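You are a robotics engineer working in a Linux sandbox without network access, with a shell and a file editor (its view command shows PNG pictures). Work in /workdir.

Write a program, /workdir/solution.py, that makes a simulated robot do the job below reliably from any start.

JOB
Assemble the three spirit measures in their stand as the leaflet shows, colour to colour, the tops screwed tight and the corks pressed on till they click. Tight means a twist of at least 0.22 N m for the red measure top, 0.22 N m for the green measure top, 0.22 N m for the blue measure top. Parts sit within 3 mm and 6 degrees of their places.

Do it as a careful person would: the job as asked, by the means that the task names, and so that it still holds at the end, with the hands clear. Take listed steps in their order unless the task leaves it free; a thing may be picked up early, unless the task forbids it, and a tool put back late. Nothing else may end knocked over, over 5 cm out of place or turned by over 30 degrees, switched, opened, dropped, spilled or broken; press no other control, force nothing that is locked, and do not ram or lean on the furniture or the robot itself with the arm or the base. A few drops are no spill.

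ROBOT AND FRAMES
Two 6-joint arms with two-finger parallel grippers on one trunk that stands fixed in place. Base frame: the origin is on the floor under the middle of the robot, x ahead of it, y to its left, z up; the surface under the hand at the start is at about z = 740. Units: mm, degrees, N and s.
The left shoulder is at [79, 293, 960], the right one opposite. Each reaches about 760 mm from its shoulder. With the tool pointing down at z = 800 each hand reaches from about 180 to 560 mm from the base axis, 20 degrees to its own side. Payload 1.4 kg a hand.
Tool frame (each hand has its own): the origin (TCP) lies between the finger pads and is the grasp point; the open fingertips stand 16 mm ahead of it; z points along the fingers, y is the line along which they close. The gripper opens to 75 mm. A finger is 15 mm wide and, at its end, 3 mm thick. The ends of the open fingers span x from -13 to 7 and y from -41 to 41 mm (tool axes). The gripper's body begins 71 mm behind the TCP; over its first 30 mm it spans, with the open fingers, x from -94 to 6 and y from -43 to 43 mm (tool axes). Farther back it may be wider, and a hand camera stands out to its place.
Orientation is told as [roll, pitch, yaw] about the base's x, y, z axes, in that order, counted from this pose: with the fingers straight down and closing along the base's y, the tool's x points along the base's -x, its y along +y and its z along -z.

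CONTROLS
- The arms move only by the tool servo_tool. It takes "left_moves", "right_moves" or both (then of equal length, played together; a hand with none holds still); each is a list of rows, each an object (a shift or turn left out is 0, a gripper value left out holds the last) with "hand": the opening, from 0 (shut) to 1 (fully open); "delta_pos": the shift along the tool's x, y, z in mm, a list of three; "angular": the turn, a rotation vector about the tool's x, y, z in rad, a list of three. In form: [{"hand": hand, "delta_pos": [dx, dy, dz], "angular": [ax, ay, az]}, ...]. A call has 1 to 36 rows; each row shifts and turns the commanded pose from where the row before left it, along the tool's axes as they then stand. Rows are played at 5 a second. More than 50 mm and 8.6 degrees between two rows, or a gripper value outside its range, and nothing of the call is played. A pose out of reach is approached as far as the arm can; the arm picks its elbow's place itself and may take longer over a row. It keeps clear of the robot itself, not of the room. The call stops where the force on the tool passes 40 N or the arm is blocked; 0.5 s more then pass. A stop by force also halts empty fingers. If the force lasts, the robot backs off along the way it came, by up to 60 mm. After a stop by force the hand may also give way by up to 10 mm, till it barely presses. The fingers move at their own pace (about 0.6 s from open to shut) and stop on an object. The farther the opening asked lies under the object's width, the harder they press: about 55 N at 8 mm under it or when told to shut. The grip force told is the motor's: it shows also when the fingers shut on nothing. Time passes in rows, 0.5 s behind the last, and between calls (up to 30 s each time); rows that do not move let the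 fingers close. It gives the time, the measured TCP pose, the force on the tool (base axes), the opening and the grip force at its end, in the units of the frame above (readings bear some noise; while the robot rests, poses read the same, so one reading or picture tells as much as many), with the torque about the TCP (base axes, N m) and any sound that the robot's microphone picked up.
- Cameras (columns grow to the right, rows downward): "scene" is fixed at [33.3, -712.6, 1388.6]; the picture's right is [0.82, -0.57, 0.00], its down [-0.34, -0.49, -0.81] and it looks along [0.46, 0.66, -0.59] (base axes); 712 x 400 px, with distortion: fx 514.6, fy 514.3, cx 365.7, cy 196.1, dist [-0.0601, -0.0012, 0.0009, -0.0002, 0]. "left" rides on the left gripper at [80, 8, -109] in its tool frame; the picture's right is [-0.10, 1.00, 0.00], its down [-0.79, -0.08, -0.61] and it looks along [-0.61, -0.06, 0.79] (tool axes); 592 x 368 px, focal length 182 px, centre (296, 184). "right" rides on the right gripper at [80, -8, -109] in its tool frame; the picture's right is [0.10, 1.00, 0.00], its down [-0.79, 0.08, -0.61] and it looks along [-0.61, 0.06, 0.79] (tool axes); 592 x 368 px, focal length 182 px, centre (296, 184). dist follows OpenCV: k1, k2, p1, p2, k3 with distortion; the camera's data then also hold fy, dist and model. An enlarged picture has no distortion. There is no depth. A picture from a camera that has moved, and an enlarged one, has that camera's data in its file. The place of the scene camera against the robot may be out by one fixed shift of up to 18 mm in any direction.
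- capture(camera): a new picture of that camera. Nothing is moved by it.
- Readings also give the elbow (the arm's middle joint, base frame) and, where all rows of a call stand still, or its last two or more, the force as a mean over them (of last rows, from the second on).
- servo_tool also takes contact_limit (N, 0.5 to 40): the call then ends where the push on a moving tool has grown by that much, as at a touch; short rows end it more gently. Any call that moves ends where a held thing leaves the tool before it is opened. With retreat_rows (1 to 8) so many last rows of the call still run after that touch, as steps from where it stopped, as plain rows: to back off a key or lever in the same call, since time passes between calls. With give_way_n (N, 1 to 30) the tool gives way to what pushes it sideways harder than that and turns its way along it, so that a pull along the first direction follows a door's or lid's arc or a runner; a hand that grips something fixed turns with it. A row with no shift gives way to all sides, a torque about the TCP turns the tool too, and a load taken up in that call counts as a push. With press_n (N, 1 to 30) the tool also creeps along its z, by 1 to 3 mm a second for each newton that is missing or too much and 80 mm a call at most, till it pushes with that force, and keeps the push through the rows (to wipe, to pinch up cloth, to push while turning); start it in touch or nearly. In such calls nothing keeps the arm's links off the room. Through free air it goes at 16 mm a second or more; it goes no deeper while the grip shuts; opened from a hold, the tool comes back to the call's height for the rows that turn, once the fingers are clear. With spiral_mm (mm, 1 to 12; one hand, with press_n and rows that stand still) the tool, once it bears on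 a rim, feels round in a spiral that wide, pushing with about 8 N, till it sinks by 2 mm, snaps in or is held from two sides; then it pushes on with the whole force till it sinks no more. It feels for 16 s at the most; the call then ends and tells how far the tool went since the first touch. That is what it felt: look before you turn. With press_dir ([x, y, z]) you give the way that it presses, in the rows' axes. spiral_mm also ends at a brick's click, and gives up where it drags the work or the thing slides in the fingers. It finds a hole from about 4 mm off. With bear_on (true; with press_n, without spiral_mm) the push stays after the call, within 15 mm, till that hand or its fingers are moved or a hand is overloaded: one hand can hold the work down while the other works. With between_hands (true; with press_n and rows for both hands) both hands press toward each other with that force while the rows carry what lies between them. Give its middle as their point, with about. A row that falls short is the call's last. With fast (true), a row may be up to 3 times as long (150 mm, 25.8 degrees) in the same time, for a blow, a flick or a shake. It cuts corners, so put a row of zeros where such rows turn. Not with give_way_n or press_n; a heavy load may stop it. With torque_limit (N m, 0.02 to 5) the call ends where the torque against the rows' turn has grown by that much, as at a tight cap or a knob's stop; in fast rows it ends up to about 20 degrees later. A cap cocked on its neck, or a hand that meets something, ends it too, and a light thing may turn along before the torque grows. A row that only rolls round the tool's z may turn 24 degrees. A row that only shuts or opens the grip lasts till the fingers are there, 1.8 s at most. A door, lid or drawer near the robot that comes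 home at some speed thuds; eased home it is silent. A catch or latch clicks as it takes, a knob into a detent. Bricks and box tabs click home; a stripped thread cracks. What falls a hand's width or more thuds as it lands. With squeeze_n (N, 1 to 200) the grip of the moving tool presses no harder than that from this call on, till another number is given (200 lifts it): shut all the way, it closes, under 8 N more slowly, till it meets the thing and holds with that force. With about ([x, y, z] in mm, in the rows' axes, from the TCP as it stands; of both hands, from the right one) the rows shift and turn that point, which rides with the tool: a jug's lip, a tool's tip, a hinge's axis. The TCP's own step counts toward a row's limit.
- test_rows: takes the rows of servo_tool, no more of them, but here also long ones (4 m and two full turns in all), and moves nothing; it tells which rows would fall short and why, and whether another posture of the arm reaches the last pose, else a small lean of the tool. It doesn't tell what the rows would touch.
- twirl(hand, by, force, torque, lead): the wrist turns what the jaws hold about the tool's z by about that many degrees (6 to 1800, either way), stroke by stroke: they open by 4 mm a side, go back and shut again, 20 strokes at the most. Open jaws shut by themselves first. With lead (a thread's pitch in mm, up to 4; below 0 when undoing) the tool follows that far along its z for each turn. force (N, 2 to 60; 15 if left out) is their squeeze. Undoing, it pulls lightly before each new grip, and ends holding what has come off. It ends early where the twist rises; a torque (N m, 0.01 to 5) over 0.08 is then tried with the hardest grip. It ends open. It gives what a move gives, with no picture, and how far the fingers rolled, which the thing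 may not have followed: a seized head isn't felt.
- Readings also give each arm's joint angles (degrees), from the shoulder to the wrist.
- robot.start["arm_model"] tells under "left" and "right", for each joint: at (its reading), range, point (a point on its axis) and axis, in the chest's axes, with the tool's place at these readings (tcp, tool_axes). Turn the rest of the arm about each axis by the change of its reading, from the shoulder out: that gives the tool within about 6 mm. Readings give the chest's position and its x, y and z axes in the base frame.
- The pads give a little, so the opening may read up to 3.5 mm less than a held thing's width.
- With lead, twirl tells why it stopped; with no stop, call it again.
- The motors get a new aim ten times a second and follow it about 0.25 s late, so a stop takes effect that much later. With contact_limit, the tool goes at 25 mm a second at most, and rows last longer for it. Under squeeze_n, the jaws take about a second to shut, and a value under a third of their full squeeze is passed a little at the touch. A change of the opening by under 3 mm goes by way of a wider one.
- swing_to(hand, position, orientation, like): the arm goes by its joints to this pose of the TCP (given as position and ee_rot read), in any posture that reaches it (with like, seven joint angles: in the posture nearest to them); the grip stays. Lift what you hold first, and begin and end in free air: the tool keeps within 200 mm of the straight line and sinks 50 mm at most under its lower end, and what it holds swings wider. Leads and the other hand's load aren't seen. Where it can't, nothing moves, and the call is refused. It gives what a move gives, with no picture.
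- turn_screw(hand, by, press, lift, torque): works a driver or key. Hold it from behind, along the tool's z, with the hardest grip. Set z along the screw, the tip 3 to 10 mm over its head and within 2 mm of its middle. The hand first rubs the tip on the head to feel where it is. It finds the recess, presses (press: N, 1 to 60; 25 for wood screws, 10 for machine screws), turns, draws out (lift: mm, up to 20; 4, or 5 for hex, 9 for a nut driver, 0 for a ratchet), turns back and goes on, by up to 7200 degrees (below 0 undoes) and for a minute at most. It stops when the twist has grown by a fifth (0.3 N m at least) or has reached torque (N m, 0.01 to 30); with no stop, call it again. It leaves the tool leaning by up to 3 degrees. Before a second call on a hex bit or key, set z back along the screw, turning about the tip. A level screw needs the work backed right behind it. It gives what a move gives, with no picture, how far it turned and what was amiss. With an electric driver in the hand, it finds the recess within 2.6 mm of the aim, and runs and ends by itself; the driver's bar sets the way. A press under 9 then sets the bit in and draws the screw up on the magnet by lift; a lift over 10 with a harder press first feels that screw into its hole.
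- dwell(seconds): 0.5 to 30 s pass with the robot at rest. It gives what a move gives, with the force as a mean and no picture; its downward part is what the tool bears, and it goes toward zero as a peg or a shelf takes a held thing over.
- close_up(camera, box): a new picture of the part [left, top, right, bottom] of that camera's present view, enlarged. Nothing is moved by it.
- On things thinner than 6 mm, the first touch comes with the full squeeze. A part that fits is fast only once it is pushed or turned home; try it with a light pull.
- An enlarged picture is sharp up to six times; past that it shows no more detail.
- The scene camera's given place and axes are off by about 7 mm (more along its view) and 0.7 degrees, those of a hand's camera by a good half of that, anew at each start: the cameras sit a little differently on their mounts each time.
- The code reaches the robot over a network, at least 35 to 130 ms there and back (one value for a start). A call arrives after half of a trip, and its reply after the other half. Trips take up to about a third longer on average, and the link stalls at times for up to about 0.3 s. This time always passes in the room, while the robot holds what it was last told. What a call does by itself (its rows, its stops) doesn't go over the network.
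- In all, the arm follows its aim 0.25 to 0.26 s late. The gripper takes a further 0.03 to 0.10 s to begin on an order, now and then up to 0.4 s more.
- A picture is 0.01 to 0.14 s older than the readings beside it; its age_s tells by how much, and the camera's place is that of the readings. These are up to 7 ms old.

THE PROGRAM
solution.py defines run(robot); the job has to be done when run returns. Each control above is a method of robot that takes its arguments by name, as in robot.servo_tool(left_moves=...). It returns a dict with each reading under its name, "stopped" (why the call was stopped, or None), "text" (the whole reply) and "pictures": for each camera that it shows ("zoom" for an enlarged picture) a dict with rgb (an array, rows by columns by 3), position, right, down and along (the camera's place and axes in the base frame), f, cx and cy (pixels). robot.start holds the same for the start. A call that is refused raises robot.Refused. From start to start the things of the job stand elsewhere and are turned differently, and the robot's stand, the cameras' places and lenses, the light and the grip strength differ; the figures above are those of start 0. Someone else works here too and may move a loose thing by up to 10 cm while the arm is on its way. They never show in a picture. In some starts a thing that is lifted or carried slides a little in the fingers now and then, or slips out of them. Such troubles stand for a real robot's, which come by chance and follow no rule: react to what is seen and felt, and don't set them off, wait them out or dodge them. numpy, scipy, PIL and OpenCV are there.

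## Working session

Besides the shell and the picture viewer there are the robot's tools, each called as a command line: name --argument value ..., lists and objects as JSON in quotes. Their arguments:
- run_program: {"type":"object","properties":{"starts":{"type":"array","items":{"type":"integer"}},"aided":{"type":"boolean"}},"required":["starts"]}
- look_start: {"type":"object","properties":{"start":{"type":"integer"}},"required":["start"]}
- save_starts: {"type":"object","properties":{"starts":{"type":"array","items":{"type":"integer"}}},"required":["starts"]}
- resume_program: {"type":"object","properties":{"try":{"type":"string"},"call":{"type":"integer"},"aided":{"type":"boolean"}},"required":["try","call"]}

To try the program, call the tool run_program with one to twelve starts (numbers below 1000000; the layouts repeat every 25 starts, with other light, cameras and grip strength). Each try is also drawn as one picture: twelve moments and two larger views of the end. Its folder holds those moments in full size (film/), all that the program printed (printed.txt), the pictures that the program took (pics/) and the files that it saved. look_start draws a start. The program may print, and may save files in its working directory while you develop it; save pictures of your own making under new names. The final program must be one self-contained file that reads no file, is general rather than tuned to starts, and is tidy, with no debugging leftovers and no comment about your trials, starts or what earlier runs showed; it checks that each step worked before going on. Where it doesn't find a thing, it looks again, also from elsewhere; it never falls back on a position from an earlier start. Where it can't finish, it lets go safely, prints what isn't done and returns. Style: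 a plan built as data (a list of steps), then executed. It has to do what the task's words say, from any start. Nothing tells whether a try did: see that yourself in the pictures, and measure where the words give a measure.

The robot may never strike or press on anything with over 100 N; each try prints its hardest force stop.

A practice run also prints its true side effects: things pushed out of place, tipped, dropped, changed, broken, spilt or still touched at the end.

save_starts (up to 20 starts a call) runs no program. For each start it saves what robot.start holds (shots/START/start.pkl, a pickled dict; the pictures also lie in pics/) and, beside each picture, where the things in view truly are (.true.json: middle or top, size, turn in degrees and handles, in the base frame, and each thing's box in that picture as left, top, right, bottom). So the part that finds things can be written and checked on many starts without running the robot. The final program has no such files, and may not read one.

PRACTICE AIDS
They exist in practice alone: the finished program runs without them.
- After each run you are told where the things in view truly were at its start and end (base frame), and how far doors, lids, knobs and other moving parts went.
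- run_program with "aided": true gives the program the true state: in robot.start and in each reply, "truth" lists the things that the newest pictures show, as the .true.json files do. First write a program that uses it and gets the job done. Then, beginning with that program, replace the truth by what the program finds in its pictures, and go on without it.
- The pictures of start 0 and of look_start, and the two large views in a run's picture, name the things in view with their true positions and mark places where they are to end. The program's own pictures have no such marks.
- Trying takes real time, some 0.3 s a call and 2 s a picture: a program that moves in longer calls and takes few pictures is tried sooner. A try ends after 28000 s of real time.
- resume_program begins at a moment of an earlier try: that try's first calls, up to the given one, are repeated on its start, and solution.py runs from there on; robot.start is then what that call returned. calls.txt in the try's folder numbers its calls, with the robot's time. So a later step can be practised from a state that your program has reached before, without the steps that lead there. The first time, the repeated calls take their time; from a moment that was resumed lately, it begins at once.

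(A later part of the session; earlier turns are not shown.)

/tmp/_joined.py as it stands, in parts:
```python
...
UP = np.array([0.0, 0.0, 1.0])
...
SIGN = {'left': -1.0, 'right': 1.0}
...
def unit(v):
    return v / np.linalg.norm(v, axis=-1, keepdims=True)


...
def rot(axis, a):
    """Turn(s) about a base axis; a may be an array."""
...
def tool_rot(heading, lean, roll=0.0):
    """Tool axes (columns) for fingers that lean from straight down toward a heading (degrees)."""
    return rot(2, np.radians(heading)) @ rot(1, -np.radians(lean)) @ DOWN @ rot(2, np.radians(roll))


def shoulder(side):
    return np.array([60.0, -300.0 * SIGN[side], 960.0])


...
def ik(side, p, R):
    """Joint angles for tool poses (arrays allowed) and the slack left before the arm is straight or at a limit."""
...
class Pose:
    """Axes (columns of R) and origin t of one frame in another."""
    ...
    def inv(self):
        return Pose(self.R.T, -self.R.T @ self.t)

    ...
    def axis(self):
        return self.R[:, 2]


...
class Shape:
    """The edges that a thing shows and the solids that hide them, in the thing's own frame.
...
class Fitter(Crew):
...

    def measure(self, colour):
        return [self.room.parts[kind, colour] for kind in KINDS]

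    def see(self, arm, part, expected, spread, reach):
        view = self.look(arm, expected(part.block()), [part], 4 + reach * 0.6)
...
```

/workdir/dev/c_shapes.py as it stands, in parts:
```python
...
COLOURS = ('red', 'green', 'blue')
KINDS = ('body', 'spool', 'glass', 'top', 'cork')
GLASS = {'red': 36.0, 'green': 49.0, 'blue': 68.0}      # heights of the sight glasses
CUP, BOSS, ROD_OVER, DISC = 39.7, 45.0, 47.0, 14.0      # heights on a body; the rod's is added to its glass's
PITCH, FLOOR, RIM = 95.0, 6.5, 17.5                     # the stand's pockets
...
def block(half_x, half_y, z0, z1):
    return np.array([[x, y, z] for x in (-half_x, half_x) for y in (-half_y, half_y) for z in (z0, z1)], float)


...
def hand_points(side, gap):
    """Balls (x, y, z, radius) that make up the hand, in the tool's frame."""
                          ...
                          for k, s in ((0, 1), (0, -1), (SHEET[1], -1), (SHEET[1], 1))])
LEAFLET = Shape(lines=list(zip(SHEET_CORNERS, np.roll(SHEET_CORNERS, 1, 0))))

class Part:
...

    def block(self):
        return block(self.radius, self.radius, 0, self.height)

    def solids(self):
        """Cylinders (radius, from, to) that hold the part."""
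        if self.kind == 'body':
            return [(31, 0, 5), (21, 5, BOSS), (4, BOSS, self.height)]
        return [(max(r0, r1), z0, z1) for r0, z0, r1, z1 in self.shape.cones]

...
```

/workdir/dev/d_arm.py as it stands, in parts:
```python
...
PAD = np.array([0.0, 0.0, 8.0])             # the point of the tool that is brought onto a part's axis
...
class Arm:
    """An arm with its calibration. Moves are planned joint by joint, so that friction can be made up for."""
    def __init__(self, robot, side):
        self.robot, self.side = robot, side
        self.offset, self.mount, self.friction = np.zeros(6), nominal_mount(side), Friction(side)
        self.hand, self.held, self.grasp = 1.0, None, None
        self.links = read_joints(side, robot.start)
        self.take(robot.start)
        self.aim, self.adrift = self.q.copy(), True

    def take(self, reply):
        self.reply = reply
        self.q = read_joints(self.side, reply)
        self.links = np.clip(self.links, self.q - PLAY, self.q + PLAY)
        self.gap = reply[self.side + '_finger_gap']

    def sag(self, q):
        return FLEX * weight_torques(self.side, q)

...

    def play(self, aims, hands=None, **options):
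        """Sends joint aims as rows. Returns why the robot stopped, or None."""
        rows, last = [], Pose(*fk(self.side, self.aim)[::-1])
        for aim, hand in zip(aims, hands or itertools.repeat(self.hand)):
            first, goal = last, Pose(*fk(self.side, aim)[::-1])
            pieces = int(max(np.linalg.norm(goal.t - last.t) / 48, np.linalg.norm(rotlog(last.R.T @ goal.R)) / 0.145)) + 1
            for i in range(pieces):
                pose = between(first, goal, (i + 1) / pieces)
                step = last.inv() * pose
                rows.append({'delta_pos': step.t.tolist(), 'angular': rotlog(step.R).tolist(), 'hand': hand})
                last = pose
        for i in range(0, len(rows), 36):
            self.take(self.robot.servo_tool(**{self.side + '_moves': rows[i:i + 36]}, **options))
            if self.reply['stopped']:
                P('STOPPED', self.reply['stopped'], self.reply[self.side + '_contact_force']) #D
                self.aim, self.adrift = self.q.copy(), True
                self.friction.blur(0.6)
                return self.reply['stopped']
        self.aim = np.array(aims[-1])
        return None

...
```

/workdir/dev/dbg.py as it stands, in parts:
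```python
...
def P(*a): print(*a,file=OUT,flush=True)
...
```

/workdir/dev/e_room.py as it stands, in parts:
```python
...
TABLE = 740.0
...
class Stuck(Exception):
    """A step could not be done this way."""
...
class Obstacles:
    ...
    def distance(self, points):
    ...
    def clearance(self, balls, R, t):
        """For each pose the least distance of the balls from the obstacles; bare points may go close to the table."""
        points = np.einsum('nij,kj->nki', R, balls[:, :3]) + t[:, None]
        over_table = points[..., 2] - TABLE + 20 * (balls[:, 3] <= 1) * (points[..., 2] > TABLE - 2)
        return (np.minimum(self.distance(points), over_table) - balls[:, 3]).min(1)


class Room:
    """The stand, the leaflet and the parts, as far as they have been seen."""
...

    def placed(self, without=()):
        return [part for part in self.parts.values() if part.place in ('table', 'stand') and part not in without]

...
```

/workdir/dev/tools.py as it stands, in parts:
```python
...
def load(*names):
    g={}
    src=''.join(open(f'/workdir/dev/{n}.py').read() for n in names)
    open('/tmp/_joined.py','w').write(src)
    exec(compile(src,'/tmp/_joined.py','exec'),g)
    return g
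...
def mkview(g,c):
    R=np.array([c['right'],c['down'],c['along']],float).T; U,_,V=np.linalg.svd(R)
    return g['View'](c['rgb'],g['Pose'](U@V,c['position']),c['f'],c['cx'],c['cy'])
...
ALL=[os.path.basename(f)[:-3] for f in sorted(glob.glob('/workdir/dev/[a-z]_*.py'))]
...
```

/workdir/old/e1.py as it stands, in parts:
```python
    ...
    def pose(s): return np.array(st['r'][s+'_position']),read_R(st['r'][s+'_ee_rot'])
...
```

View /workdir/runs/016_start2/film.png

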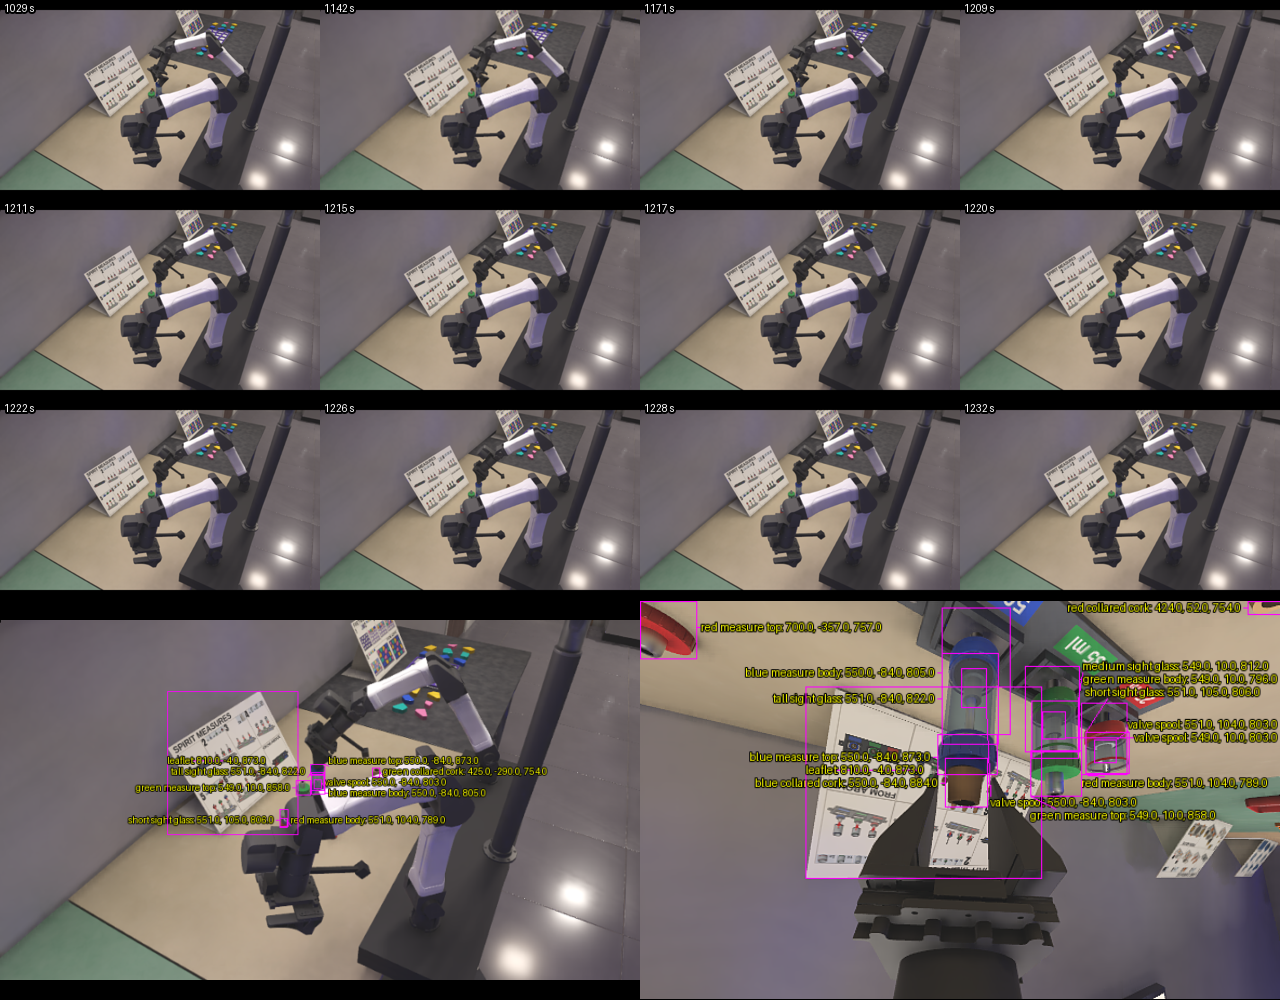

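```bash
cd /workdir; head -c 900 runs/008_start1/out.txt; echo; grep -h "^cal\|^leaflet" runs/009_start*/out.txt | cut -c1-200; python3 - <<'E'
import sys; sys.path.insert(0,'dev')
from tools import *
g=load(*ALL)
import pickle
out={}
for s in range(20):
    st=pickle.load(open(f'shots/{s}/start.pkl','rb'))
    res=[]
    for cam in ('scene','left','right'):
        v=mkview(g,st['pictures'][cam]); r=g['find_labels'](v,740)
        if r: res.append((cam,r[0].t.round(),round(np.degrees(g['rotlog'](r[0].R)[2])),r[1][0]))
    print(s,res)
E
```

```text
left 34
fingers [-0.18  2.63 -6.43]
(array([553.08, -91.31, 734.04]), ('red', 'green', 'blue'))
left [435.51  42.25 974.64] [-34.  41. -41. -14.   0.   1.] sup 0.74 [-2.22  2.65  3.61] [ 0.99 -0.49  0.51] 1.9
left [366.19  82.88 919.55] [-35.  -6.  47. -91.   0.   0.] sup 0.72 [ 0.56 -0.01  1.32] [0.19 0.08 0.46] 2.4
left [332.1  -99.78 919.55] [-67.  41. -22. -28. -49. -78.] sup 0.70 [ 1.18 -0.69  1.43] [-0.01 -0.09 -0.11] 1.7
left [528.02 174.18 919.55] [ -3.  42. -23. -28.  49.  78.] sup 0.64 [2.61 1.74 2.71] [-0.56 -0.3   0.21] 2.4
left [453.59 117.2  955.07] [-18.  15.   9. -56.  25.  35.] sup 0.74 [-0.79 -1.84 -0.63] [-0.21  0.17 -0.16] 2.0
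left [361.99 -10.76 955.07] [-52.  14.   9. -56. -25. -34.] sup 0.76 [0.68 0.59 0.47] [-0.04  0.04  0.09] 2.2
right 42
fingers [-3.01 -2.07 -1.9 ]
(array([546.4 , -97.58, 736.14]), ('red', 'green', 'blue'))
right [ 426.38 -153.74  967.41] [ 22. 
cal [  -7.97 -132.42   -0.34    1.29] [ 1.21  0.14  0.9   3.53  0.61  0.77  0.79 -3.06 -3.5  -0.28 -0.07  0.08] [ 1.41 -0.54  1.03  0.74  0.98 -1.94  8.65  1.23 -5.24  0.37 -0.21 -0.04] 86.4
leaflet (array([ 709.42, -134.43,  743.01]), array([ 0.01, -0.01,  0.03]))
cal [-14.76   7.42   1.5   -0.34] [-0.81 -0.16  0.65  2.86 -1.14 -0.42 -0.18  5.12  5.26 -0.64 -0.36  0.1 ] [-0.66 -0.55  1.32  3.05 -0.99 -1.12  1.55 -2.05 -1.37  0.69 -0.24 -0.14] 78.5
leaflet (array([698.3 ,  -3.61, 743.44]), array([-0.  , -0.01, -0.07]))
cal [10.19 37.63 -0.44  3.26] [ 4.36 -0.3   1.23  1.43  2.46 -0.6  -8.35 -0.13  6.04 -0.23 -0.56 -0.22] [ 2.69  0.18 -0.75 -4.6   0.63  2.01  4.53  1.26 -0.07 -0.23  0.24  0.12] 80.9
leaflet (array([696.31, -20.35, 743.43]), array([ 0.01, -0.  ,  0.13]))
0 [('scene', array([ 556., -145.,  751.]), 0, 'red'), ('left', array([ 576., -158.,  740.]), 2, 'red')]
1 []
2 []
3 []
4 []
5 []
6 []
7 [('scene', array([552., -33., 693.]), -1, 'red')]
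8 []
9 []
10 [('right', array([540., -70., 744.]), 1, 'red')]
11 []
12 [('scene', array([559.,  63., 764.]), 0, 'red')]
13 []
14 [('scene', array([548.,   7., 754.]), 0, 'red')]
15 []
16 []
17 [('scene', array([554.,   9., 749.]), -1, 'red')]
18 []
19 []
```

```bash
cd /workdir; python3 - <<'E'
import pickle,numpy as np
L=pickle.load(open('layouts.pkl','rb'))
for l,n,x,y,z in L:
    d=min(np.hypot(x-60,y-s*300) for s in (1,-1))
    if d>672 or d<215: print(l,n,x,y,round(d))
E
ls runs/008_start1; python3 - <<'E'
import pickle,glob
for s in range(12):
    try:
        L=pickle.load(open(f'/workdir/runs/008_start{s}/log.pkl','rb')); print(s,type(L),len(L),[e[0] for e in L][:3] if isinstance(L,list) else list(L)[:5])
    except Exception as e: print(s,e)
E
tail -n 22 /workdir/runs/008_start1/out.txt | cut -c1-170
```

```text
1 tall sight glass 773.0 243.0 715
4 valve spool 669.0 -15.0 672
4 red collared cork 737.0 -369.0 681
5 blue measure top 753.0 -220.0 698
6 blue measure top 787.0 -454.0 743
7 green measure body 761.0 261.0 702
9 green measure top 250.0 -312.0 190
11 medium sight glass 680.0 -34.0 675
11 blue collared cork 707.0 -512.0 681
12 green collared cork 748.0 -410.0 697
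14 valve spool 245.0 285.0 186
16 red measure top 244.0 -281.0 185
16 blue measure top 664.0 4.0 673
19 green collared cork 240.0 -306.0 180
calls.txt
film
film.png
log.pkl
out.txt
pics
printed.txt
solution.py
0 [Errno 2] No such file or directory: '/workdir/runs/008_start0/log.pkl'
1 <class 'list'> 31 ['fingers', 'labels', 'fingers']
2 <class 'list'> 31 ['fingers', 'labels', 'fingers']
3 <class 'list'> 31 ['fingers', 'labels', 'fingers']
4 <class 'list'> 31 ['fingers', 'labels', 'fingers']
5 <class 'list'> 31 ['fingers', 'labels', 'fingers']
6 <class 'list'> 31 ['fingers', 'labels', 'fingers']
7 <class 'list'> 31 ['fingers', 'labels', 'fingers']
8 <class 'list'> 31 ['fingers', 'labels', 'fingers']
9 <class 'list'> 31 ['fingers', 'labels', 'fingers']
10 <class 'list'> 31 ['fingers', 'labels', 'fingers']
11 <class 'list'> 31 ['fingers', 'labels', 'fingers']
left 34
fingers [-0.18  2.63 -6.43]
(array([553.08, -91.31, 734.04]), ('red', 'green', 'blue'))
left [435.51  42.25 974.64] [-34.  41. -41. -14.   0.   1.] sup 0.74 [-2.22  2.65  3.61] [ 0.99 -0.49  0.51] 1.9
left [366.19  82.88 919.55] [-35.  -6.  47. -91.   0.   0.] sup 0.72 [ 0.56 -0.01  1.32] [0.19 0.08 0.46] 2.4
left [332.1  -99.78 919.55] [-67.  41. -22. -28. -49. -78.] sup 0.70 [ 1.18 -0.69  1.43] [-0.01 -0.09 -0.11] 1.7
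left [528.02 174.18 919.55] [ -3.  42. -23. -28.  49.  78.] sup 0.64 [2.61 1.74 2.71] [-0.56 -0.3   0.21] 2.4
left [453.59 117.2  955.07] [-18.  15.   9. -56.  25.  35.] sup 0.74 [-0.79 -1.84 -0.63] [-0.21  0.17 -0.16] 2.0
left [361.99 -10.76 955.07] [-52.  14.   9. -56. -25. -34.] sup 0.76 [0.68 0.59 0.47] [-0.04  0.04  0.09] 2.2
right 42
fingers [-3.01 -2.07 -1.9 ]
(array([546.4 , -97.58, 736.14]), ('red', 'green', 'blue'))
right [ 426.38 -153.74  967.41] [ 22.  23. -12. -26.  -0.  -1.] sup 0.77 [-0.5   0.13 -1.58] [0.34 2.07 0.15] 2.0
right [356.32   7.38 912.32] [ 59.  31.  -4. -31.  50.  85.] sup 0.77 [3.3  2.7  5.98] [ 0.06 -0.9   0.55] 3.5
right [ 349.89 -178.32  912.32] [ 23. -20.  60. -90.  -0.  -0.] sup 0.77 [0.31 0.29 0.84] [ 0.06  0.04 -0.13] 3.9
right [ 488.   -302.62  912.32] [-14.  31.  -4. -31. -50. -85.] sup 0.76 [1.05 1.48 1.22] [ 0.59 -0.02  0.04] 4.6
right [366.15 -86.01 947.84] [ 43.   3.  24. -58.  27.  38.] sup 0.76 [ 0.66 -0.36 -0.33] [ 0.01 -0.06  0.07] 2.7
right [ 427.74 -230.82  947.84] [  3.   3.  24. -58. -27. -38.] sup 0.79 [-0.32  0.5   0.29] [0.08 0.05 0.09] 1.5
[  7.46 -85.98  -1.88   0.74] [ 1.04 -0.28  1.08 -1.14  1.   -0.98 -0.17 -2.88  6.3  -0.11  0.13 -0.05] [ 0.58 -0.13  0.55 -2.38 -0.04 -2.87  2.39  2.45  1.5   0.25  0.27
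[0.7  0.98 0.61 0.68 0.24 0.56]
```

```bash
cd /workdir; python3 - <<'E'
import re,glob,collections,numpy as np
D=collections.defaultdict(list)
for f in glob.glob('runs/009*/out.txt')+glob.glob('runs/01[0-6]*/out.txt'):
    ph=''
    for l in open(f):
        if l.startswith('PICK'): ph='pick'; k=[k for k in ('body','spool','glass','top','cork') if k in l][0]
        if 'gripped' in l: ph='held'; D['gap',k].append(float(l.split()[1]))
        if l.startswith('FIT'): ph='fit'
        m=re.match(r'\s+see (.*) sup (\S+) (\d+)',l)
        if m and ph:
            kk=[k for k in ('body','spool','glass','top','cork') if k in m[1]][0]
            D[ph,k,kk].append(float(m[2]))
        m=re.match(r'\s+stand sup (\S+)',l)
        if m: D['stand'].append(float(m[1]))
for k in sorted(D,key=str): print(k,len(D[k]),np.percentile(D[k],[0,10,50,100]).round(2))
E
sed -n 1,400p runs/010_start2/out.txt | grep -A14 "FIT blue top" | cut -c1-150
```

```text
('fit', 'body', 'body') 60 [0.09 0.5  0.61 0.73]
('fit', 'cork', 'cork') 15 [0.66 0.71 0.75 0.8 ]
('fit', 'cork', 'top') 15 [0.61 0.64 0.71 0.75]
('fit', 'glass', 'body') 60 [0.04 0.08 0.62 0.69]
('fit', 'glass', 'glass') 68 [0.03 0.33 0.58 0.71]
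('fit', 'spool', 'body') 62 [0.06 0.09 0.65 0.73]
('fit', 'spool', 'spool') 70 [0.06 0.09 0.73 0.83]
('fit', 'top', 'body') 17 [0.42 0.43 0.46 0.5 ]
('fit', 'top', 'top') 17 [0.69 0.73 0.79 0.81]
('gap', 'body') 8 [6.4  6.4  6.55 6.7 ]
('gap', 'cork') 1 [24.6 24.6 24.6 24.6]
('gap', 'glass') 8 [38.5 38.5 38.8 39.2]
('gap', 'spool') 8 [13.8 13.8 13.9 32. ]
('gap', 'top') 2 [41.8 41.8 41.8 41.8]
('held', 'body', 'body') 8 [0.58 0.59 0.62 0.73]
('held', 'cork', 'cork') 1 [0.85 0.85 0.85 0.85]
('held', 'glass', 'glass') 8 [0.35 0.49 0.62 0.69]
('held', 'spool', 'spool') 8 [0.06 0.47 0.7  0.78]
('held', 'top', 'top') 2 [0.78 0.78 0.78 0.78]
('pick', 'body', 'body') 24 [0.6  0.6  0.66 0.79]
('pick', 'cork', 'cork') 3 [0.75 0.75 0.77 0.84]
('pick', 'glass', 'glass') 24 [0.44 0.54 0.64 0.73]
('pick', 'spool', 'spool') 24 [0.   0.28 0.66 0.8 ]
('pick', 'top', 'top') 6 [0.67 0.68 0.7  0.8 ]
stand 52 [0.62 0.66 0.72 0.8 ]
FIT blue top 666.5
   see blue top sup 0.79 248 [ 0.14 -0.   -0.1 ] [-0.15 -0.03  0.  ] sd [0.11 0.07 0.07]
   see blue body sup 0.50 193 [ 1.19 -0.38 -1.08] [-0.37  0.47  0.24] sd [0.35 0.21 0.76]
  align [4.32 4.79] gap 16.8 [-0.    0.44  0.15]
      trim [-2.22  1.13 -3.48] [-1.7   1.36] [-0.17  0.41  0.09]
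      trim [3.06 1.84 4.6 ] [2.37 1.53] [-0.05 -1.39 -0.09]
      trim [1.12 1.66 3.49] [0.6  1.43] [-0.19 -1.08  0.58]
      trim [-0.39 -0.18  2.59] [-0.77 -0.35] [-0.77 -0.78  1.67]
      trim [2.08 1.28 3.01] [1.63 1.08] [-0.48 -1.33  1.61]
      trim [1.78 1.85 2.76] [1.37 1.67] [-0.69 -1.39  2.01]
   see blue top sup 0.81 248 [ 0.    0.02 -0.04] [-0.02  0.06  0.  ] sd [0.1  0.07 0.07]
   see blue body sup 0.48 180 [ 1.91 -1.   -1.91] [-0.11  0.31 -0.16] sd [0.42 0.23 0.77]
  align [ 1.78 -0.98] gap 2.0 [-0.62 -1.46  0.34]
      trim [ 2.05 -0.86  1.52] [ 1.78 -0.98] [-0.62 -1.46  0.34]
      trim [-0.19  0.51  2.36] [-0.6   0.33] [-0.01 -0.91 -1.44]
```

```bash
cd /workdir; grep -B9 -A3 "gripped 32" runs/009*/out.txt | cut -c1-170; grep -h "spool" runs/009_start*/out.txt | grep scan
```

```text
runs/009_start9/out.txt-   see spool for the red measure sup 0.16 197 [3.03 4.83 0.18] [ 0.99 -0.96  0.  ] sd [0.56 0.17 0.87]
runs/009_start9/out.txt-  FINAL [ 6.07 -6.4  47.09]
runs/009_start9/out.txt-PICK spool for the green measure left score 5.6 [619.74 122.49 738.72] lean 28 409.2
runs/009_start9/out.txt-   see spool for the green measure sup 0.14 94 [-5.2  -6.47  0.21] [ 0.18 -0.05  0.02] sd [1.76 0.78 1.72]
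runs/009_start9/out.txt-  off [ -5.    -4.62 -38.41]
runs/009_start9/out.txt-   see spool for the green measure sup 0.00 0 [0. 0. 0.] [0. 0. 0.] sd [6. 6. 3.]
runs/009_start9/out.txt-  off [ -8.46  -4.22 -16.16]
runs/009_start9/out.txt-   see spool for the green measure sup 0.00 0 [0. 0. 0.] [0. 0. 0.] sd [6. 6. 3.]
runs/009_start9/out.txt-  off [-6.15 -4.   -9.71]
runs/009_start9/out.txt:  gripped 32.0 33.3 [16.94 -5.68 28.69]
runs/009_start9/out.txt-   see spool for the green measure sup 0.06 303 [-0.43  6.07 -1.6 ] [-0.06 -0.24 -0.  ] sd [0.57 0.18 0.52]
runs/009_start9/out.txt-FIT spool for the green measure 424.7
runs/009_start9/out.txt-   see spool for the green measure sup 0.07 346 [-0.16 -1.78 -1.12] [ 0.54 -0.04 -0.02] sd [0.45 0.33 0.46]
  scan spool for the red measure [420.99 196.04 739.8 ] sup 0.88 128 None -0
  scan spool for the green measure [389.65 -31.94 739.89] sup 0.86 92 None -0
  scan spool for the blue measure [621.56  25.88 738.79] sup 0.77 97 None -0
  scan spool for the red measure [381.52 136.08 740.46] sup 0.88 119 None -0
  scan spool for the green measure [428.42 302.65 739.96] sup 0.87 119 None 0
  scan spool for the blue measure [647.1  370.75 739.26] sup 0.82 101 None 0
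  scan spool for the red measure [392.89 149.64 739.34] sup 0.91 120 None -0
  scan spool for the green measure [619.74 122.49 738.72] sup 0.87 106 None -0
  scan spool for the blue measure [ 355.06 -218.23  740.81] sup 0.85 119 None 0
```

```bash
cd /workdir; mkdir -p old/v2; cp dev/*.py old/v2/
cat > dev/h_plan.py <<'E'


# ---------------------------------------------------------------- choosing grips and places
HEADINGS = np.arange(0.0, 360.0, 7.5)
FITTING_LEANS = (16, 22, 28, 34, 40, 46)
CARRYING_LEANS = (0, 10, 20, 30, 38, 46, 51, 56, 61)
HOVER = 14.0
GOOD_MERIT = 5.0


def turned(degrees):
    return Pose(rot(2, np.radians(degrees)))


class Hold:
    """The tool's pose in a part's frame, and the part's width between the fingers."""

    def __init__(self, pose, width):
        self.pose, self.width = pose, width


def hold_on(part, lean, high=False):
    """A grip across the part, the fingers leaning from its axis; a high one reaches farther."""
    tips, width = {'body': (part.height - 24 if high else BOSS + 9, 7.7), 'spool': (7.0, 15.0),
                   'glass': (part.height - (16 if high else 22), 40.0),
                   'top': (DISC + 3, 16.0) if high else (3.0, 43.0),
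                   'cork': (14.0, 24.6) if high else (8.5, 25.5)}[part.kind]
    R = tool_rot(0, lean)
    return Hold(Pose(R, UP * (tips + 8 * np.cos(np.radians(lean)) + 7 * np.sin(np.radians(lean))) - R @ PAD), width)


def seat(part):
    """Heights of the part's underside in its measure: at home, where it has to find its way in, and clear above."""
    h = GLASS[part.colour]
    tip = h + ROD_OVER
    return {'body': (0, RIM - FLOOR, RIM - FLOOR + HOVER), 'spool': (BOSS, tip, tip + HOVER),
            'glass': (CUP, BOSS, tip + HOVER), 'top': (CUP + h, tip, tip + 2 * HOVER),
            'cork': (CUP + h + DISC, CUP + h + 34, CUP + h + 34 + HOVER)}[part.kind]


def merit(arm, R, t, lift, balls, obstacles, least_slack=4.0):
    """How well the arm can stand at these tool poses and rise from them; below zero it cannot."""
    q, slack = ik(arm.side, t, R)
    score = 0.6 * np.minimum(np.minimum(slack - least_slack, ik(arm.side, t + UP * lift, R)[1] - 4), 26)
    good = np.flatnonzero(score > 0)
    for height in np.linspace(0, lift, int(lift / 30) + 2):
        clear = obstacles.clearance(balls, R[good], t[good] + UP * height)
        score[good] = np.minimum(score[good], np.minimum(clear - 4, 10 + 0.3 * np.minimum(clear - 14, 18)))
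        good = good[score[good] > 0]
    return np.where(score > 0, score * (1 - 0.25 * (q[:, 4] ** 2 + 0.5 * q[:, 5] ** 2) / 3), score)


def grip_merits(arm, pose, holds, lift, obstacles, least_slack=4.0):
    """The merit of each hold (rows) from each heading (columns) on a part at this pose."""
    turns = pose.R @ rot(2, np.radians(HEADINGS))
    return np.array([merit(arm, turns @ hold.pose.R, turns @ hold.pose.t + pose.t, lift,
                           hand_points(arm.side, hold.width + 22), obstacles, least_slack) for hold in holds])


def best_pair(taking, putting, turns):
    """The grip that serves best at both ends if the part is turned by so many headings: merit, row, column, turn."""
    both = np.array([[taking, np.roll(putting, -turn, 1)] for turn in turns])
    scores = np.where(both.min(1) > 0, 0.7 * both.min(1) + 0.3 * both.mean(1), -1)
    k, row, column = np.unravel_index(np.argmax(scores), scores.shape)
    return scores[k, row, column], row, column, turns[k]


class Move:
    """A part to take, with which arm and hold, and the pose to leave it in on the table (None: in its measure)."""

    def __init__(self, merit, part=None, arm=None, hold=None, target=None):
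        self.merit, self.part, self.arm, self.hold, self.target = merit, part, arm, hold, target


class Planner:
    """Works out how a part gets to its measure: with one grip or, failing that, by way of a free spot."""

    def __init__(self, arms, room):
        self.arms, self.room = arms, room

    def beneath(self, part, pose):
        """The part, and the measure that it is in or on at this pose."""
        own = [other for colour in COLOURS if np.linalg.norm((self.room.pocket(colour).t - pose.t)[:2]) < 12
               for other in self.room.measure(colour) if other.place == 'stand']
        return [part] + own

    def rise(self, part, pose):
        """How far the hand must rise from its grip to be clear above the part, and the part above its measure."""
        over_part = pose(part.block())[:, 2].max() - pose(hold_on(part, 0).pose(PAD))[2] + 22
        pocket = self.room.pocket(part.colour).t
        over_measure = pocket[2] + seat(part)[2] - pose.t[2] if np.linalg.norm((pocket - pose.t)[:2]) < 40 else 0
        return max(over_part, over_measure, 40.0)

    def merits(self, arm, part, pose, holds, **options):
        obstacles = self.room.obstacles(self.beneath(part, pose) + options.pop('without', []), **options)
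        return grip_merits(arm, pose, holds, self.rise(part, pose), obstacles)

    def fitting_merits(self, arm, part, holds):
        """The merits at the part's seat; the camera sees best from the stand's front, and not too flatly."""
        home = self.room.pocket(part.colour) * Pose(t=UP * seat(part)[0])
        backs = np.array([home.R @ rot(2, np.radians(HEADINGS)) @ hold.pose.R[:, 0] for hold in holds])
        facing = -unit(backs[..., :2]) @ self.room.stand.R[:2, 0]
        leans = np.degrees(np.arccos([-hold.pose.axis[2] for hold in holds]))[:, None]
        return self.merits(arm, part, home, holds) * np.clip(0.45 + 0.75 * facing, 0.3, 1) * np.minimum(1.34 - 0.012 * leans, 1)

    def fitting_turns(self, part):
        return range(0, len(HEADINGS), len(HEADINGS) // 2 if part.kind == 'body' else 1)

    def direct(self, part):
        holds, best = [hold_on(part, lean) for lean in FITTING_LEANS], Move(-1)
        for arm in self.arms.values():
            score, row, column, _ = best_pair(self.merits(arm, part, part.pose, holds), self.fitting_merits(arm, part, holds),
                                              self.fitting_turns(part))
            if score > best.merit:
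                best = Move(score, part, arm, Hold(turned(HEADINGS[column]) * holds[row].pose, holds[row].width))
        return best

    def free_spots(self, part, arms, count=6):
        """Places on the table, well clear of all else, that lie handy for these arms."""
        spots = np.array([(x, y, TABLE) for x in range(280, 500, 20) for y in range(-460, 461, 20)], float)
        free = self.room.obstacles([part]).distance(spots + 2 * UP) - part.radius
        costs = sum(np.abs(np.linalg.norm((spots - shoulder(arm.side))[:, :2], axis=1) - 400) for arm in arms) / len(arms)
        costs = costs - 3 * np.minimum(free, 80) + 1e3 * (free < 30)
        chosen = []
        for i in np.argsort(costs):
            if costs[i] < 500 and len(chosen) < count and all(np.linalg.norm(spots[i] - spot) > 50 for spot in chosen):
                chosen.append(spots[i])
        return chosen

    def staged(self, part, options=None):
        """The best move to a free spot from which the part can go to its measure.

        options are (arm, holds, merits of taking); all ways to take the part from where it is, if left out.
        """
        carrying = [hold_on(part, lean, high) for high in (False, True) for lean in CARRYING_LEANS if lean > 45 or not high]
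        options = options or [(arm, carrying, self.merits(arm, part, part.pose, carrying)) for arm in self.arms.values()]
        holds, best = [hold_on(part, lean) for lean in FITTING_LEANS], Move(-1)
        fitting = {arm: self.fitting_merits(arm, part, holds) for arm in self.arms.values()}
        fitter = max(fitting, key=lambda arm: np.sort(fitting[arm], None)[-12:].sum())
        for arm, carrying, taking in options:
            for spot in self.free_spots(part, [arm, fitter]) if taking.max() > best.merit else ():
                putting = self.merits(arm, part, Pose(t=spot), carrying)
                retaking = self.merits(fitter, part, Pose(t=spot), holds)
                for turn in range(len(HEADINGS)):
                    first, row, column, _ = best_pair(taking, putting, [turn])
                    if first > best.merit:
                        second = best_pair(np.roll(retaking, -turn, 1), fitting[fitter], self.fitting_turns(part))[0]
                        score = min(first, second) * (0.9 + 0.1 * max(first, second) / 16)
                        if score > best.merit:
                            hold = Hold(turned(HEADINGS[column]) * carrying[row].pose, carrying[row].width)
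                            best = Move(score, part, arm, hold, Pose(t=spot) * turned(HEADINGS[turn]))
        return best

    def taking_merit(self, part, **options):
        holds = [hold_on(part, lean, high) for high in (False, True) for lean in CARRYING_LEANS]
        return max(self.merits(arm, part, part.pose, holds, **options).max() for arm in self.arms.values())

    def next_move(self, part):
        """What to take next for this part's sake: the part itself, or a neighbour that is in the way."""
        best = self.direct(part)
        if best.merit < GOOD_MERIT:
            staged = self.staged(part)
            best = staged if staged.merit > best.merit + 2 * (best.merit > 0.5) else best
        others = [other for other in self.room.placed([part]) if other.place == 'table'] if best.merit < 1 else []
        for other in sorted(others, key=lambda other: np.linalg.norm(other.pose.t - part.pose.t))[:5]:
            if self.taking_merit(part, without=[other]) > max(best.merit, 0) + 1.5:
                move = self.staged(other)
                if move.merit > 0:
                    return move
        if best.merit <= 0:
            raise Stuck(f'the {part} cannot be reached')
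        return best

    def screwing(self, top):
        """The arm, hold and two headings for the longest easy stroke on a top."""
        holds, best = [hold_on(top, lean) for lean in (22, 26, 30, 35, 40, 45)], (0,)
        obstacles = self.room.obstacles(self.beneath(top, top.pose))
        for arm in self.arms.values():
            merits = grip_merits(arm, Pose(t=top.pose.t), holds, 40, obstacles, 22)
            merits *= np.array([1, 1, 1, 0.94, 0.86, 0.76])[:, None]
            for steps in (5, 7, 9, 11):
                least = np.min([np.roll(merits, -k, 1) for k in range(steps + 1)], 0)
                row, column = np.unravel_index(np.argmax(least), least.shape)
                if least[row, column] * steps > best[0]:
                    best = least[row, column] * steps, arm, holds[row], HEADINGS[column] + 7.5 * steps, HEADINGS[column]
        if not best[0]:
            raise Stuck(f'there is no room to turn the {top}')
        return best[1:]
E
python3 - <<'E'
import re
p='/workdir/dev/e_room.py'; s=open(p).read()
s=s.replace('''    def placed(self, without=()):''','''    def measure(self, colour):
        return [self.parts[kind, colour] for kind in KINDS]

    def placed(self, without=()):''')
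open(p,'w').write(s)
p='/workdir/dev/c_shapes.py'; s=open(p).read()
s=s.replace('''    def block(self):
        return block(self.radius, self.radius, 0, self.height)
''','''    def block(self, low=0.0, high=np.inf):
        """The corners of a box round the part, or round a stretch of it."""
        radius = max(r for r, z0, z1 in self.solids() if z0 < high and z1 > low)
        return block(radius, radius, low, min(high, self.height))
''')
s=s.replace('''LEAFLET = Shape(''','''ROD_TIP = Shape([(3.85, -9, 3.85, -1), (3.85, -1, 3, 0)], [(3, 0)], sides=[(3.85, -9, 3.85, -1)])
LEAFLET = Shape(''')
open(p,'w').write(s)
p='/workdir/dev/d_arm.py'; s=open(p).read()
s=s.replace('''        self.hand, self.held, self.grasp = 1.0, None, None
''','''        self.hand, self.heard = 1.0, []
        self.held, self.grasp, self.width = None, None, 0.0      # the part in the fingers, its pose in the tool's frame
''')
s=s.replace('''        self.gap = reply[self.side + '_finger_gap']
''','''        self.gap = reply[self.side + '_finger_gap']
        self.heard += [reply['heard']] if reply.get('heard') else []
        if reply.get('heard'): P('HEARD', reply['heard'], reply['clock']) #D
''')
s=s.replace('''    def play(self, aims''','''    def grips(self, width):
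        return max(width - 6, 2.5) < self.gap < width + 3

    def twist(self):
        """The torque against a clockwise turn about the upright, with the joints' friction in it."""
        return self.reply[self.side + '_wrist_torque'][2]

    def play(self, aims''')
open(p,'w').write(s)
E
cat > plantest.py <<'E'
import sys; sys.path.insert(0,'dev')
from tools import *
import re
g=load(*[a for a in ALL if a<'i']); globals().update({k:v for k,v in g.items() if k[0]!='_'}); g['P']=lambda *a:None
class R: pass
def layout(s):
    r=R(); r.start=pickle.load(open(f'shots/{s}/start.pkl','rb'))
    arms={k:Arm(r,k) for k in SIGN}; room=Room(); room.surveyed=True
    names={}
    for f in glob.glob(f'shots/{s}/pics/*.true.json'):
        for t in json.load(open(f))['things']: names[t['name'],tuple(t['centre'])]=t
    sp=iter(COLOURS); XY=[]
    for (n,c),t in names.items():
        kind=[k for k in KINDS if k in n]
        if not kind: continue
        kind=kind[0]; col=next(sp) if kind=='spool' else {'short':'red','medium':'green','tall':'blue'}.get(n.split()[0],n.split()[0])
        p=room.parts[kind,col]; p.pose=Pose(rot(2,np.radians(t['yaw'])),[c[0],c[1],740]); p.place='table'; XY.append(c[:2])
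    XY=np.array(XY)
    try: x=[float(v) for v in open(f'runs/008_start{s}/out.txt').read().split('\n')[-3].split(']')[0][1:].split()]; st=Pose(rot(2,np.radians(x[3])),[550+x[0],x[1],740])
    except Exception:
        ys=np.arange(-140,81,5); cl=[np.min(np.linalg.norm(np.maximum(np.abs(XY-[542,y])-[44,162],0),axis=1)) for y in ys]; st=Pose(t=[550,ys[int(np.argmax(cl))],740])
    room.stand=st
    best=None
    for x in (700,720,740):
        for dy in (0,-30,30,-60,60):
            lf=Pose(t=[x,st.t[1]+dy,743]); q=lf.inv()(np.c_[XY,np.full(15,743)]); cl=np.min(np.maximum(-q[:,0],np.abs(q[:,1])-210))
            if best is None or min(cl,45)>best[0]+1: best=min(cl,45),lf
    room.leaflet=best[1]
    return arms,room
if __name__=='__main__':
  for s in eval('np.r_['+sys.argv[1]+']'):
    arms,room=layout(s); pl=Planner(arms,room); out=[]; t0=time.time()
    order=[room.parts[k,c] for k in KINDS for c in COLOURS]
    def do(m):
        lean=np.degrees(np.arccos(-m.hold.pose.axis[2])); out.append(f"{'*' if m.target else ''}{m.part.colour[0]}{m.part.kind[0]}{m.arm.side[0].upper()}{lean:.0f}:{m.merit:.0f}")
        if m.target: m.part.pose=m.target
        else: m.part.pose=room.pocket(m.part.colour)*Pose(t=UP*seat(m.part)[0]); m.part.place='stand'
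    for i,p in enumerate(order):
        later=pl.taking_merit(p,finished=True,without=order[:i])
        if later<3 and pl.taking_merit(p,without=order[:i])>later+1:
            m=pl.staged(p)
            if m.merit>0: do(m); out[-1]='!'+out[-1]
            else: out.append('!FAIL'+str(p))
    for p in order:
        for _ in range(5):
            try: m=pl.next_move(p)
            except Stuck as e: out.append('<<'+str(e)+'>>'); p.pose=room.pocket(p.colour)*Pose(t=UP*seat(p)[0]); p.place='stand'; break
            do(m)
            if p.place=='stand': break
        if p.kind=='top':
            a,h,h0,h1=pl.screwing(p); out.append(f'[{a.side[0]}{np.degrees(np.arccos(-h.pose.axis[2])):.0f} {h0-h1:.0f}]')
    print(s,'y%.0f'%room.stand.t[1],' '.join(out),'%.0fs'%(time.time()-t0),flush=True)
E
(python3 plantest.py 0:10 > /tmp/a.txt 2>&1 &) ; python3 plantest.py 10:20 > /tmp/b.txt 2>&1; sleep 8; cat /tmp/a.txt /tmp/b.txt
```

```text
0 y-140 rbL40:13 gbL46:6 *bbL30:15 bbR16:15 rsR28:14 gsR40:13 bsR46:9 rgR28:15 ggR22:15 bgR34:12 rtR28:12 [r35 82] gtR22:13 [r26 82] btR22:13 [r22 82] rcR46:9 gcR28:12 bcR22:14 8s
1 y-86 !*gsL46:11 !*bcR38:14 rbL34:14 gbL46:12 bbR22:15 rsR34:14 gsR28:14 bsR34:14 rgL34:12 ggR28:15 *bgL61:8 bgR28:15 rtR34:13 [l45 82] gtR28:13 [r35 82] btR22:13 [r30 82] rcR40:13 gcR28:15 bcR28:15 11s
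2 y8 rbL46:12 gbL28:15 bbR28:15 rsL34:14 gsL28:14 bsL46:12 rgL28:15 ggL34:15 bgL46:13 rtR46:11 [l26 82] gtR34:13 [l40 82] btR28:13 [r30 82] rcL28:15 gcR34:14 bcR40:13 6s
3 y-137 rbR28:15 gbL46:9 *bbL51:15 bbR16:15 rsR28:14 gsR40:11 bsR16:13 rgR28:15 ggL46:7 bgR22:15 rtR28:13 [r35 82] gtR28:13 [r22 82] btR40:13 [r22 82] rcR34:14 gcR22:15 bcR28:8 8s
4 y-92 !*rsL51:4 !*bsR38:14 rbL40:14 gbL46:13 bbR46:13 rsL34:14 gsR28:12 bsR22:14 rgL34:15 ggR28:13 bgR40:14 rtR34:13 [l45 82] gtR28:13 [r35 82] btR28:13 [r26 82] *rcR51:10 rcL34:14 gcR28:15 bcR22:15 11s
5 y63 rbL16:15 gbL28:15 bbL34:14 rsL46:10 gsL28:14 bsR40:13 rgL28:15 ggL34:14 bgL40:14 *rtR46:13 rtL16:13 [l22 82] *gtL46:7 gtL28:13 [l30 82] *btR56:1 btR34:13 [r40 82] *rcR46:14 rcL22:15 gcL28:15 bcR34:14 12s
6 y-36 rbL46:9 gbL40:13 bbR22:15 rsL28:14 gsR28:13 *bsL0:14 bsR22:14 rgL28:15 ggR34:14 bgR34:15 rtR40:13 [l35 82] gtR34:13 [r40 82] <<the blue top cannot be reached>> [r30 82] rcR40:13 gcR34:14 bcR28:15 8s
7 y-90 !*gcR30:14 !*bcL46:12 rbL28:15 *gbL61:12 gbR22:15 *bbL30:15 bbR16:15 rsL28:14 gsR28:14 bsR40:13 rgR34:13 ggR28:15 *bgL20:15 bgR22:15 rtR34:13 [l40 82] gtR28:13 [r30 82] btR28:13 [r22 82] rcR34:14 gcR28:15 bcR22:15 15s
8 y72 !*rsL46:9 rbL46:12 gbL28:15 bbL34:14 rsL16:14 gsL34:13 bsR34:14 rgL28:12 ggL28:15 bgR34:15 *rtR46:13 rtL16:13 [l22 82] gtR40:12 [l30 82] btR34:13 [r45 82] rcL28:15 gcL34:14 bcR34:14 9s
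9 y36 !*bsL38:11 rbL22:15 gbL34:14 bbR34:14 rsL22:14 gsL34:14 bsR34:14 rgL22:15 ggL34:15 bgL46:13 rtR46:5 [l26 82] gtL46:11 [l40 82] *btR51:9 btR34:13 [r40 82] rcL28:15 gcR40:13 bcR34:14 10s
10 y-87 !*btR46:13 !*bcR38:14 rbL40:13 gbR40:13 *bbL0:15 bbR22:15 rsR34:13 gsR28:14 bsR22:14 rgL34:14 ggR28:15 *bgL46:15 bgR28:15 rtR34:13 [l45 82] gtR28:13 [r35 82] btR22:13 [r26 82] rcR40:13 gcR28:15 bcR22:15 14s
11 y-86 !*ggR51:12 !*gtR46:13 rbL46:11 gbR46:8 bbR34:14 rsL46:8 gsR34:14 bsR34:14 rgL46:12 ggR40:14 *bgL38:14 bgR34:15 rtL46:11 [l45 38] gtR40:13 [r45 68] btR34:13 [r40 82] rcR46:12 gcR40:13 *bcR51:9 bcR34:14 12s
12 y20 rbL22:15 gbL34:14 bbL46:12 rsL22:14 gsR34:14 bsR28:14 rgL40:14 ggL34:14 bgL46:13 rtR46:10 [l30 82] gtL34:13 [l40 82] btR34:13 [r35 82] rcL28:15 <<the green cork cannot be reached>> bcR28:14 7s
13 y-140 !*rcR46:13 rbR28:15 gbL46:6 bbR22:15 rsR28:14 gsR34:14 bsR16:14 rgR28:15 ggR22:15 *bgL10:15 bgR22:15 rtR28:7 [r35 82] gtR22:13 [r26 82] btR46:11 [r22 82] rcR28:14 gcR28:15 bcR22:15 11s
14 y-140 !*rcR38:14 rbL40:13 gbL46:6 bbR16:15 rsR28:14 gsR34:10 bsR16:14 rgR28:15 *ggL30:14 ggR22:15 *bgL20:15 bgR22:15 rtR28:13 [r35 82] gtR22:13 [r26 82] *btL51:11 btR22:13 [r22 82] rcR28:14 gcR22:15 bcR22:15 14s
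15 y-95 !*bsR38:12 rbL34:13 gbL46:13 bbR22:15 rsR34:12 gsL46:12 bsR22:14 rgL34:14 ggL46:11 bgR34:15 rtR34:13 [l45 82] gtR28:13 [r30 82] btR22:13 [r26 82] rcR34:14 gcR46:11 bcR22:15 8s
16 y-140 rbL40:13 gbL46:6 *bbL20:15 bbR16:15 rsL40:13 gsR40:11 bsR46:11 rgL40:14 *ggL38:15 ggR22:15 bgR28:15 rtL40:12 [r35 82] gtR22:13 [r26 82] *btL51:11 btR22:13 [r22 82] rcR34:14 gcR22:15 bcR28:14 11s
17 y-80 rbL28:14 gbL46:13 *bbL20:15 bbR22:15 rsR34:14 gsR28:14 *bsL0:14 bsR22:14 rgL34:15 ggR28:15 bgR46:12 rtR34:13 [l40 82] gtR28:12 [r35 82] btR22:13 [r26 82] rcR40:13 gcR28:14 bcR22:15 10s
18 y-115 !*rcR38:12 rbL34:14 gbL46:12 *bbL51:15 bbR16:15 rsL40:12 gsR22:12 bsR22:14 rgL34:15 ggR22:15 bgR22:15 rtR34:13 [r40 82] gtR28:13 [r30 82] btR28:13 [r22 82] rcR34:14 gcR28:13 bcR22:15 9s
19 y-140 !*bcR46:13 *rbL51:15 rbR28:15 gbR22:15 bbR16:15 rsR34:12 gsR46:12 bsR16:14 rgR28:15 ggR34:15 *bgL0:15 bgR22:15 rtR34:13 [r35 82] gtR22:13 [r26 82] btR22:13 [r22 82] rcR28:14 gcR22:12 bcR22:15 11s
```

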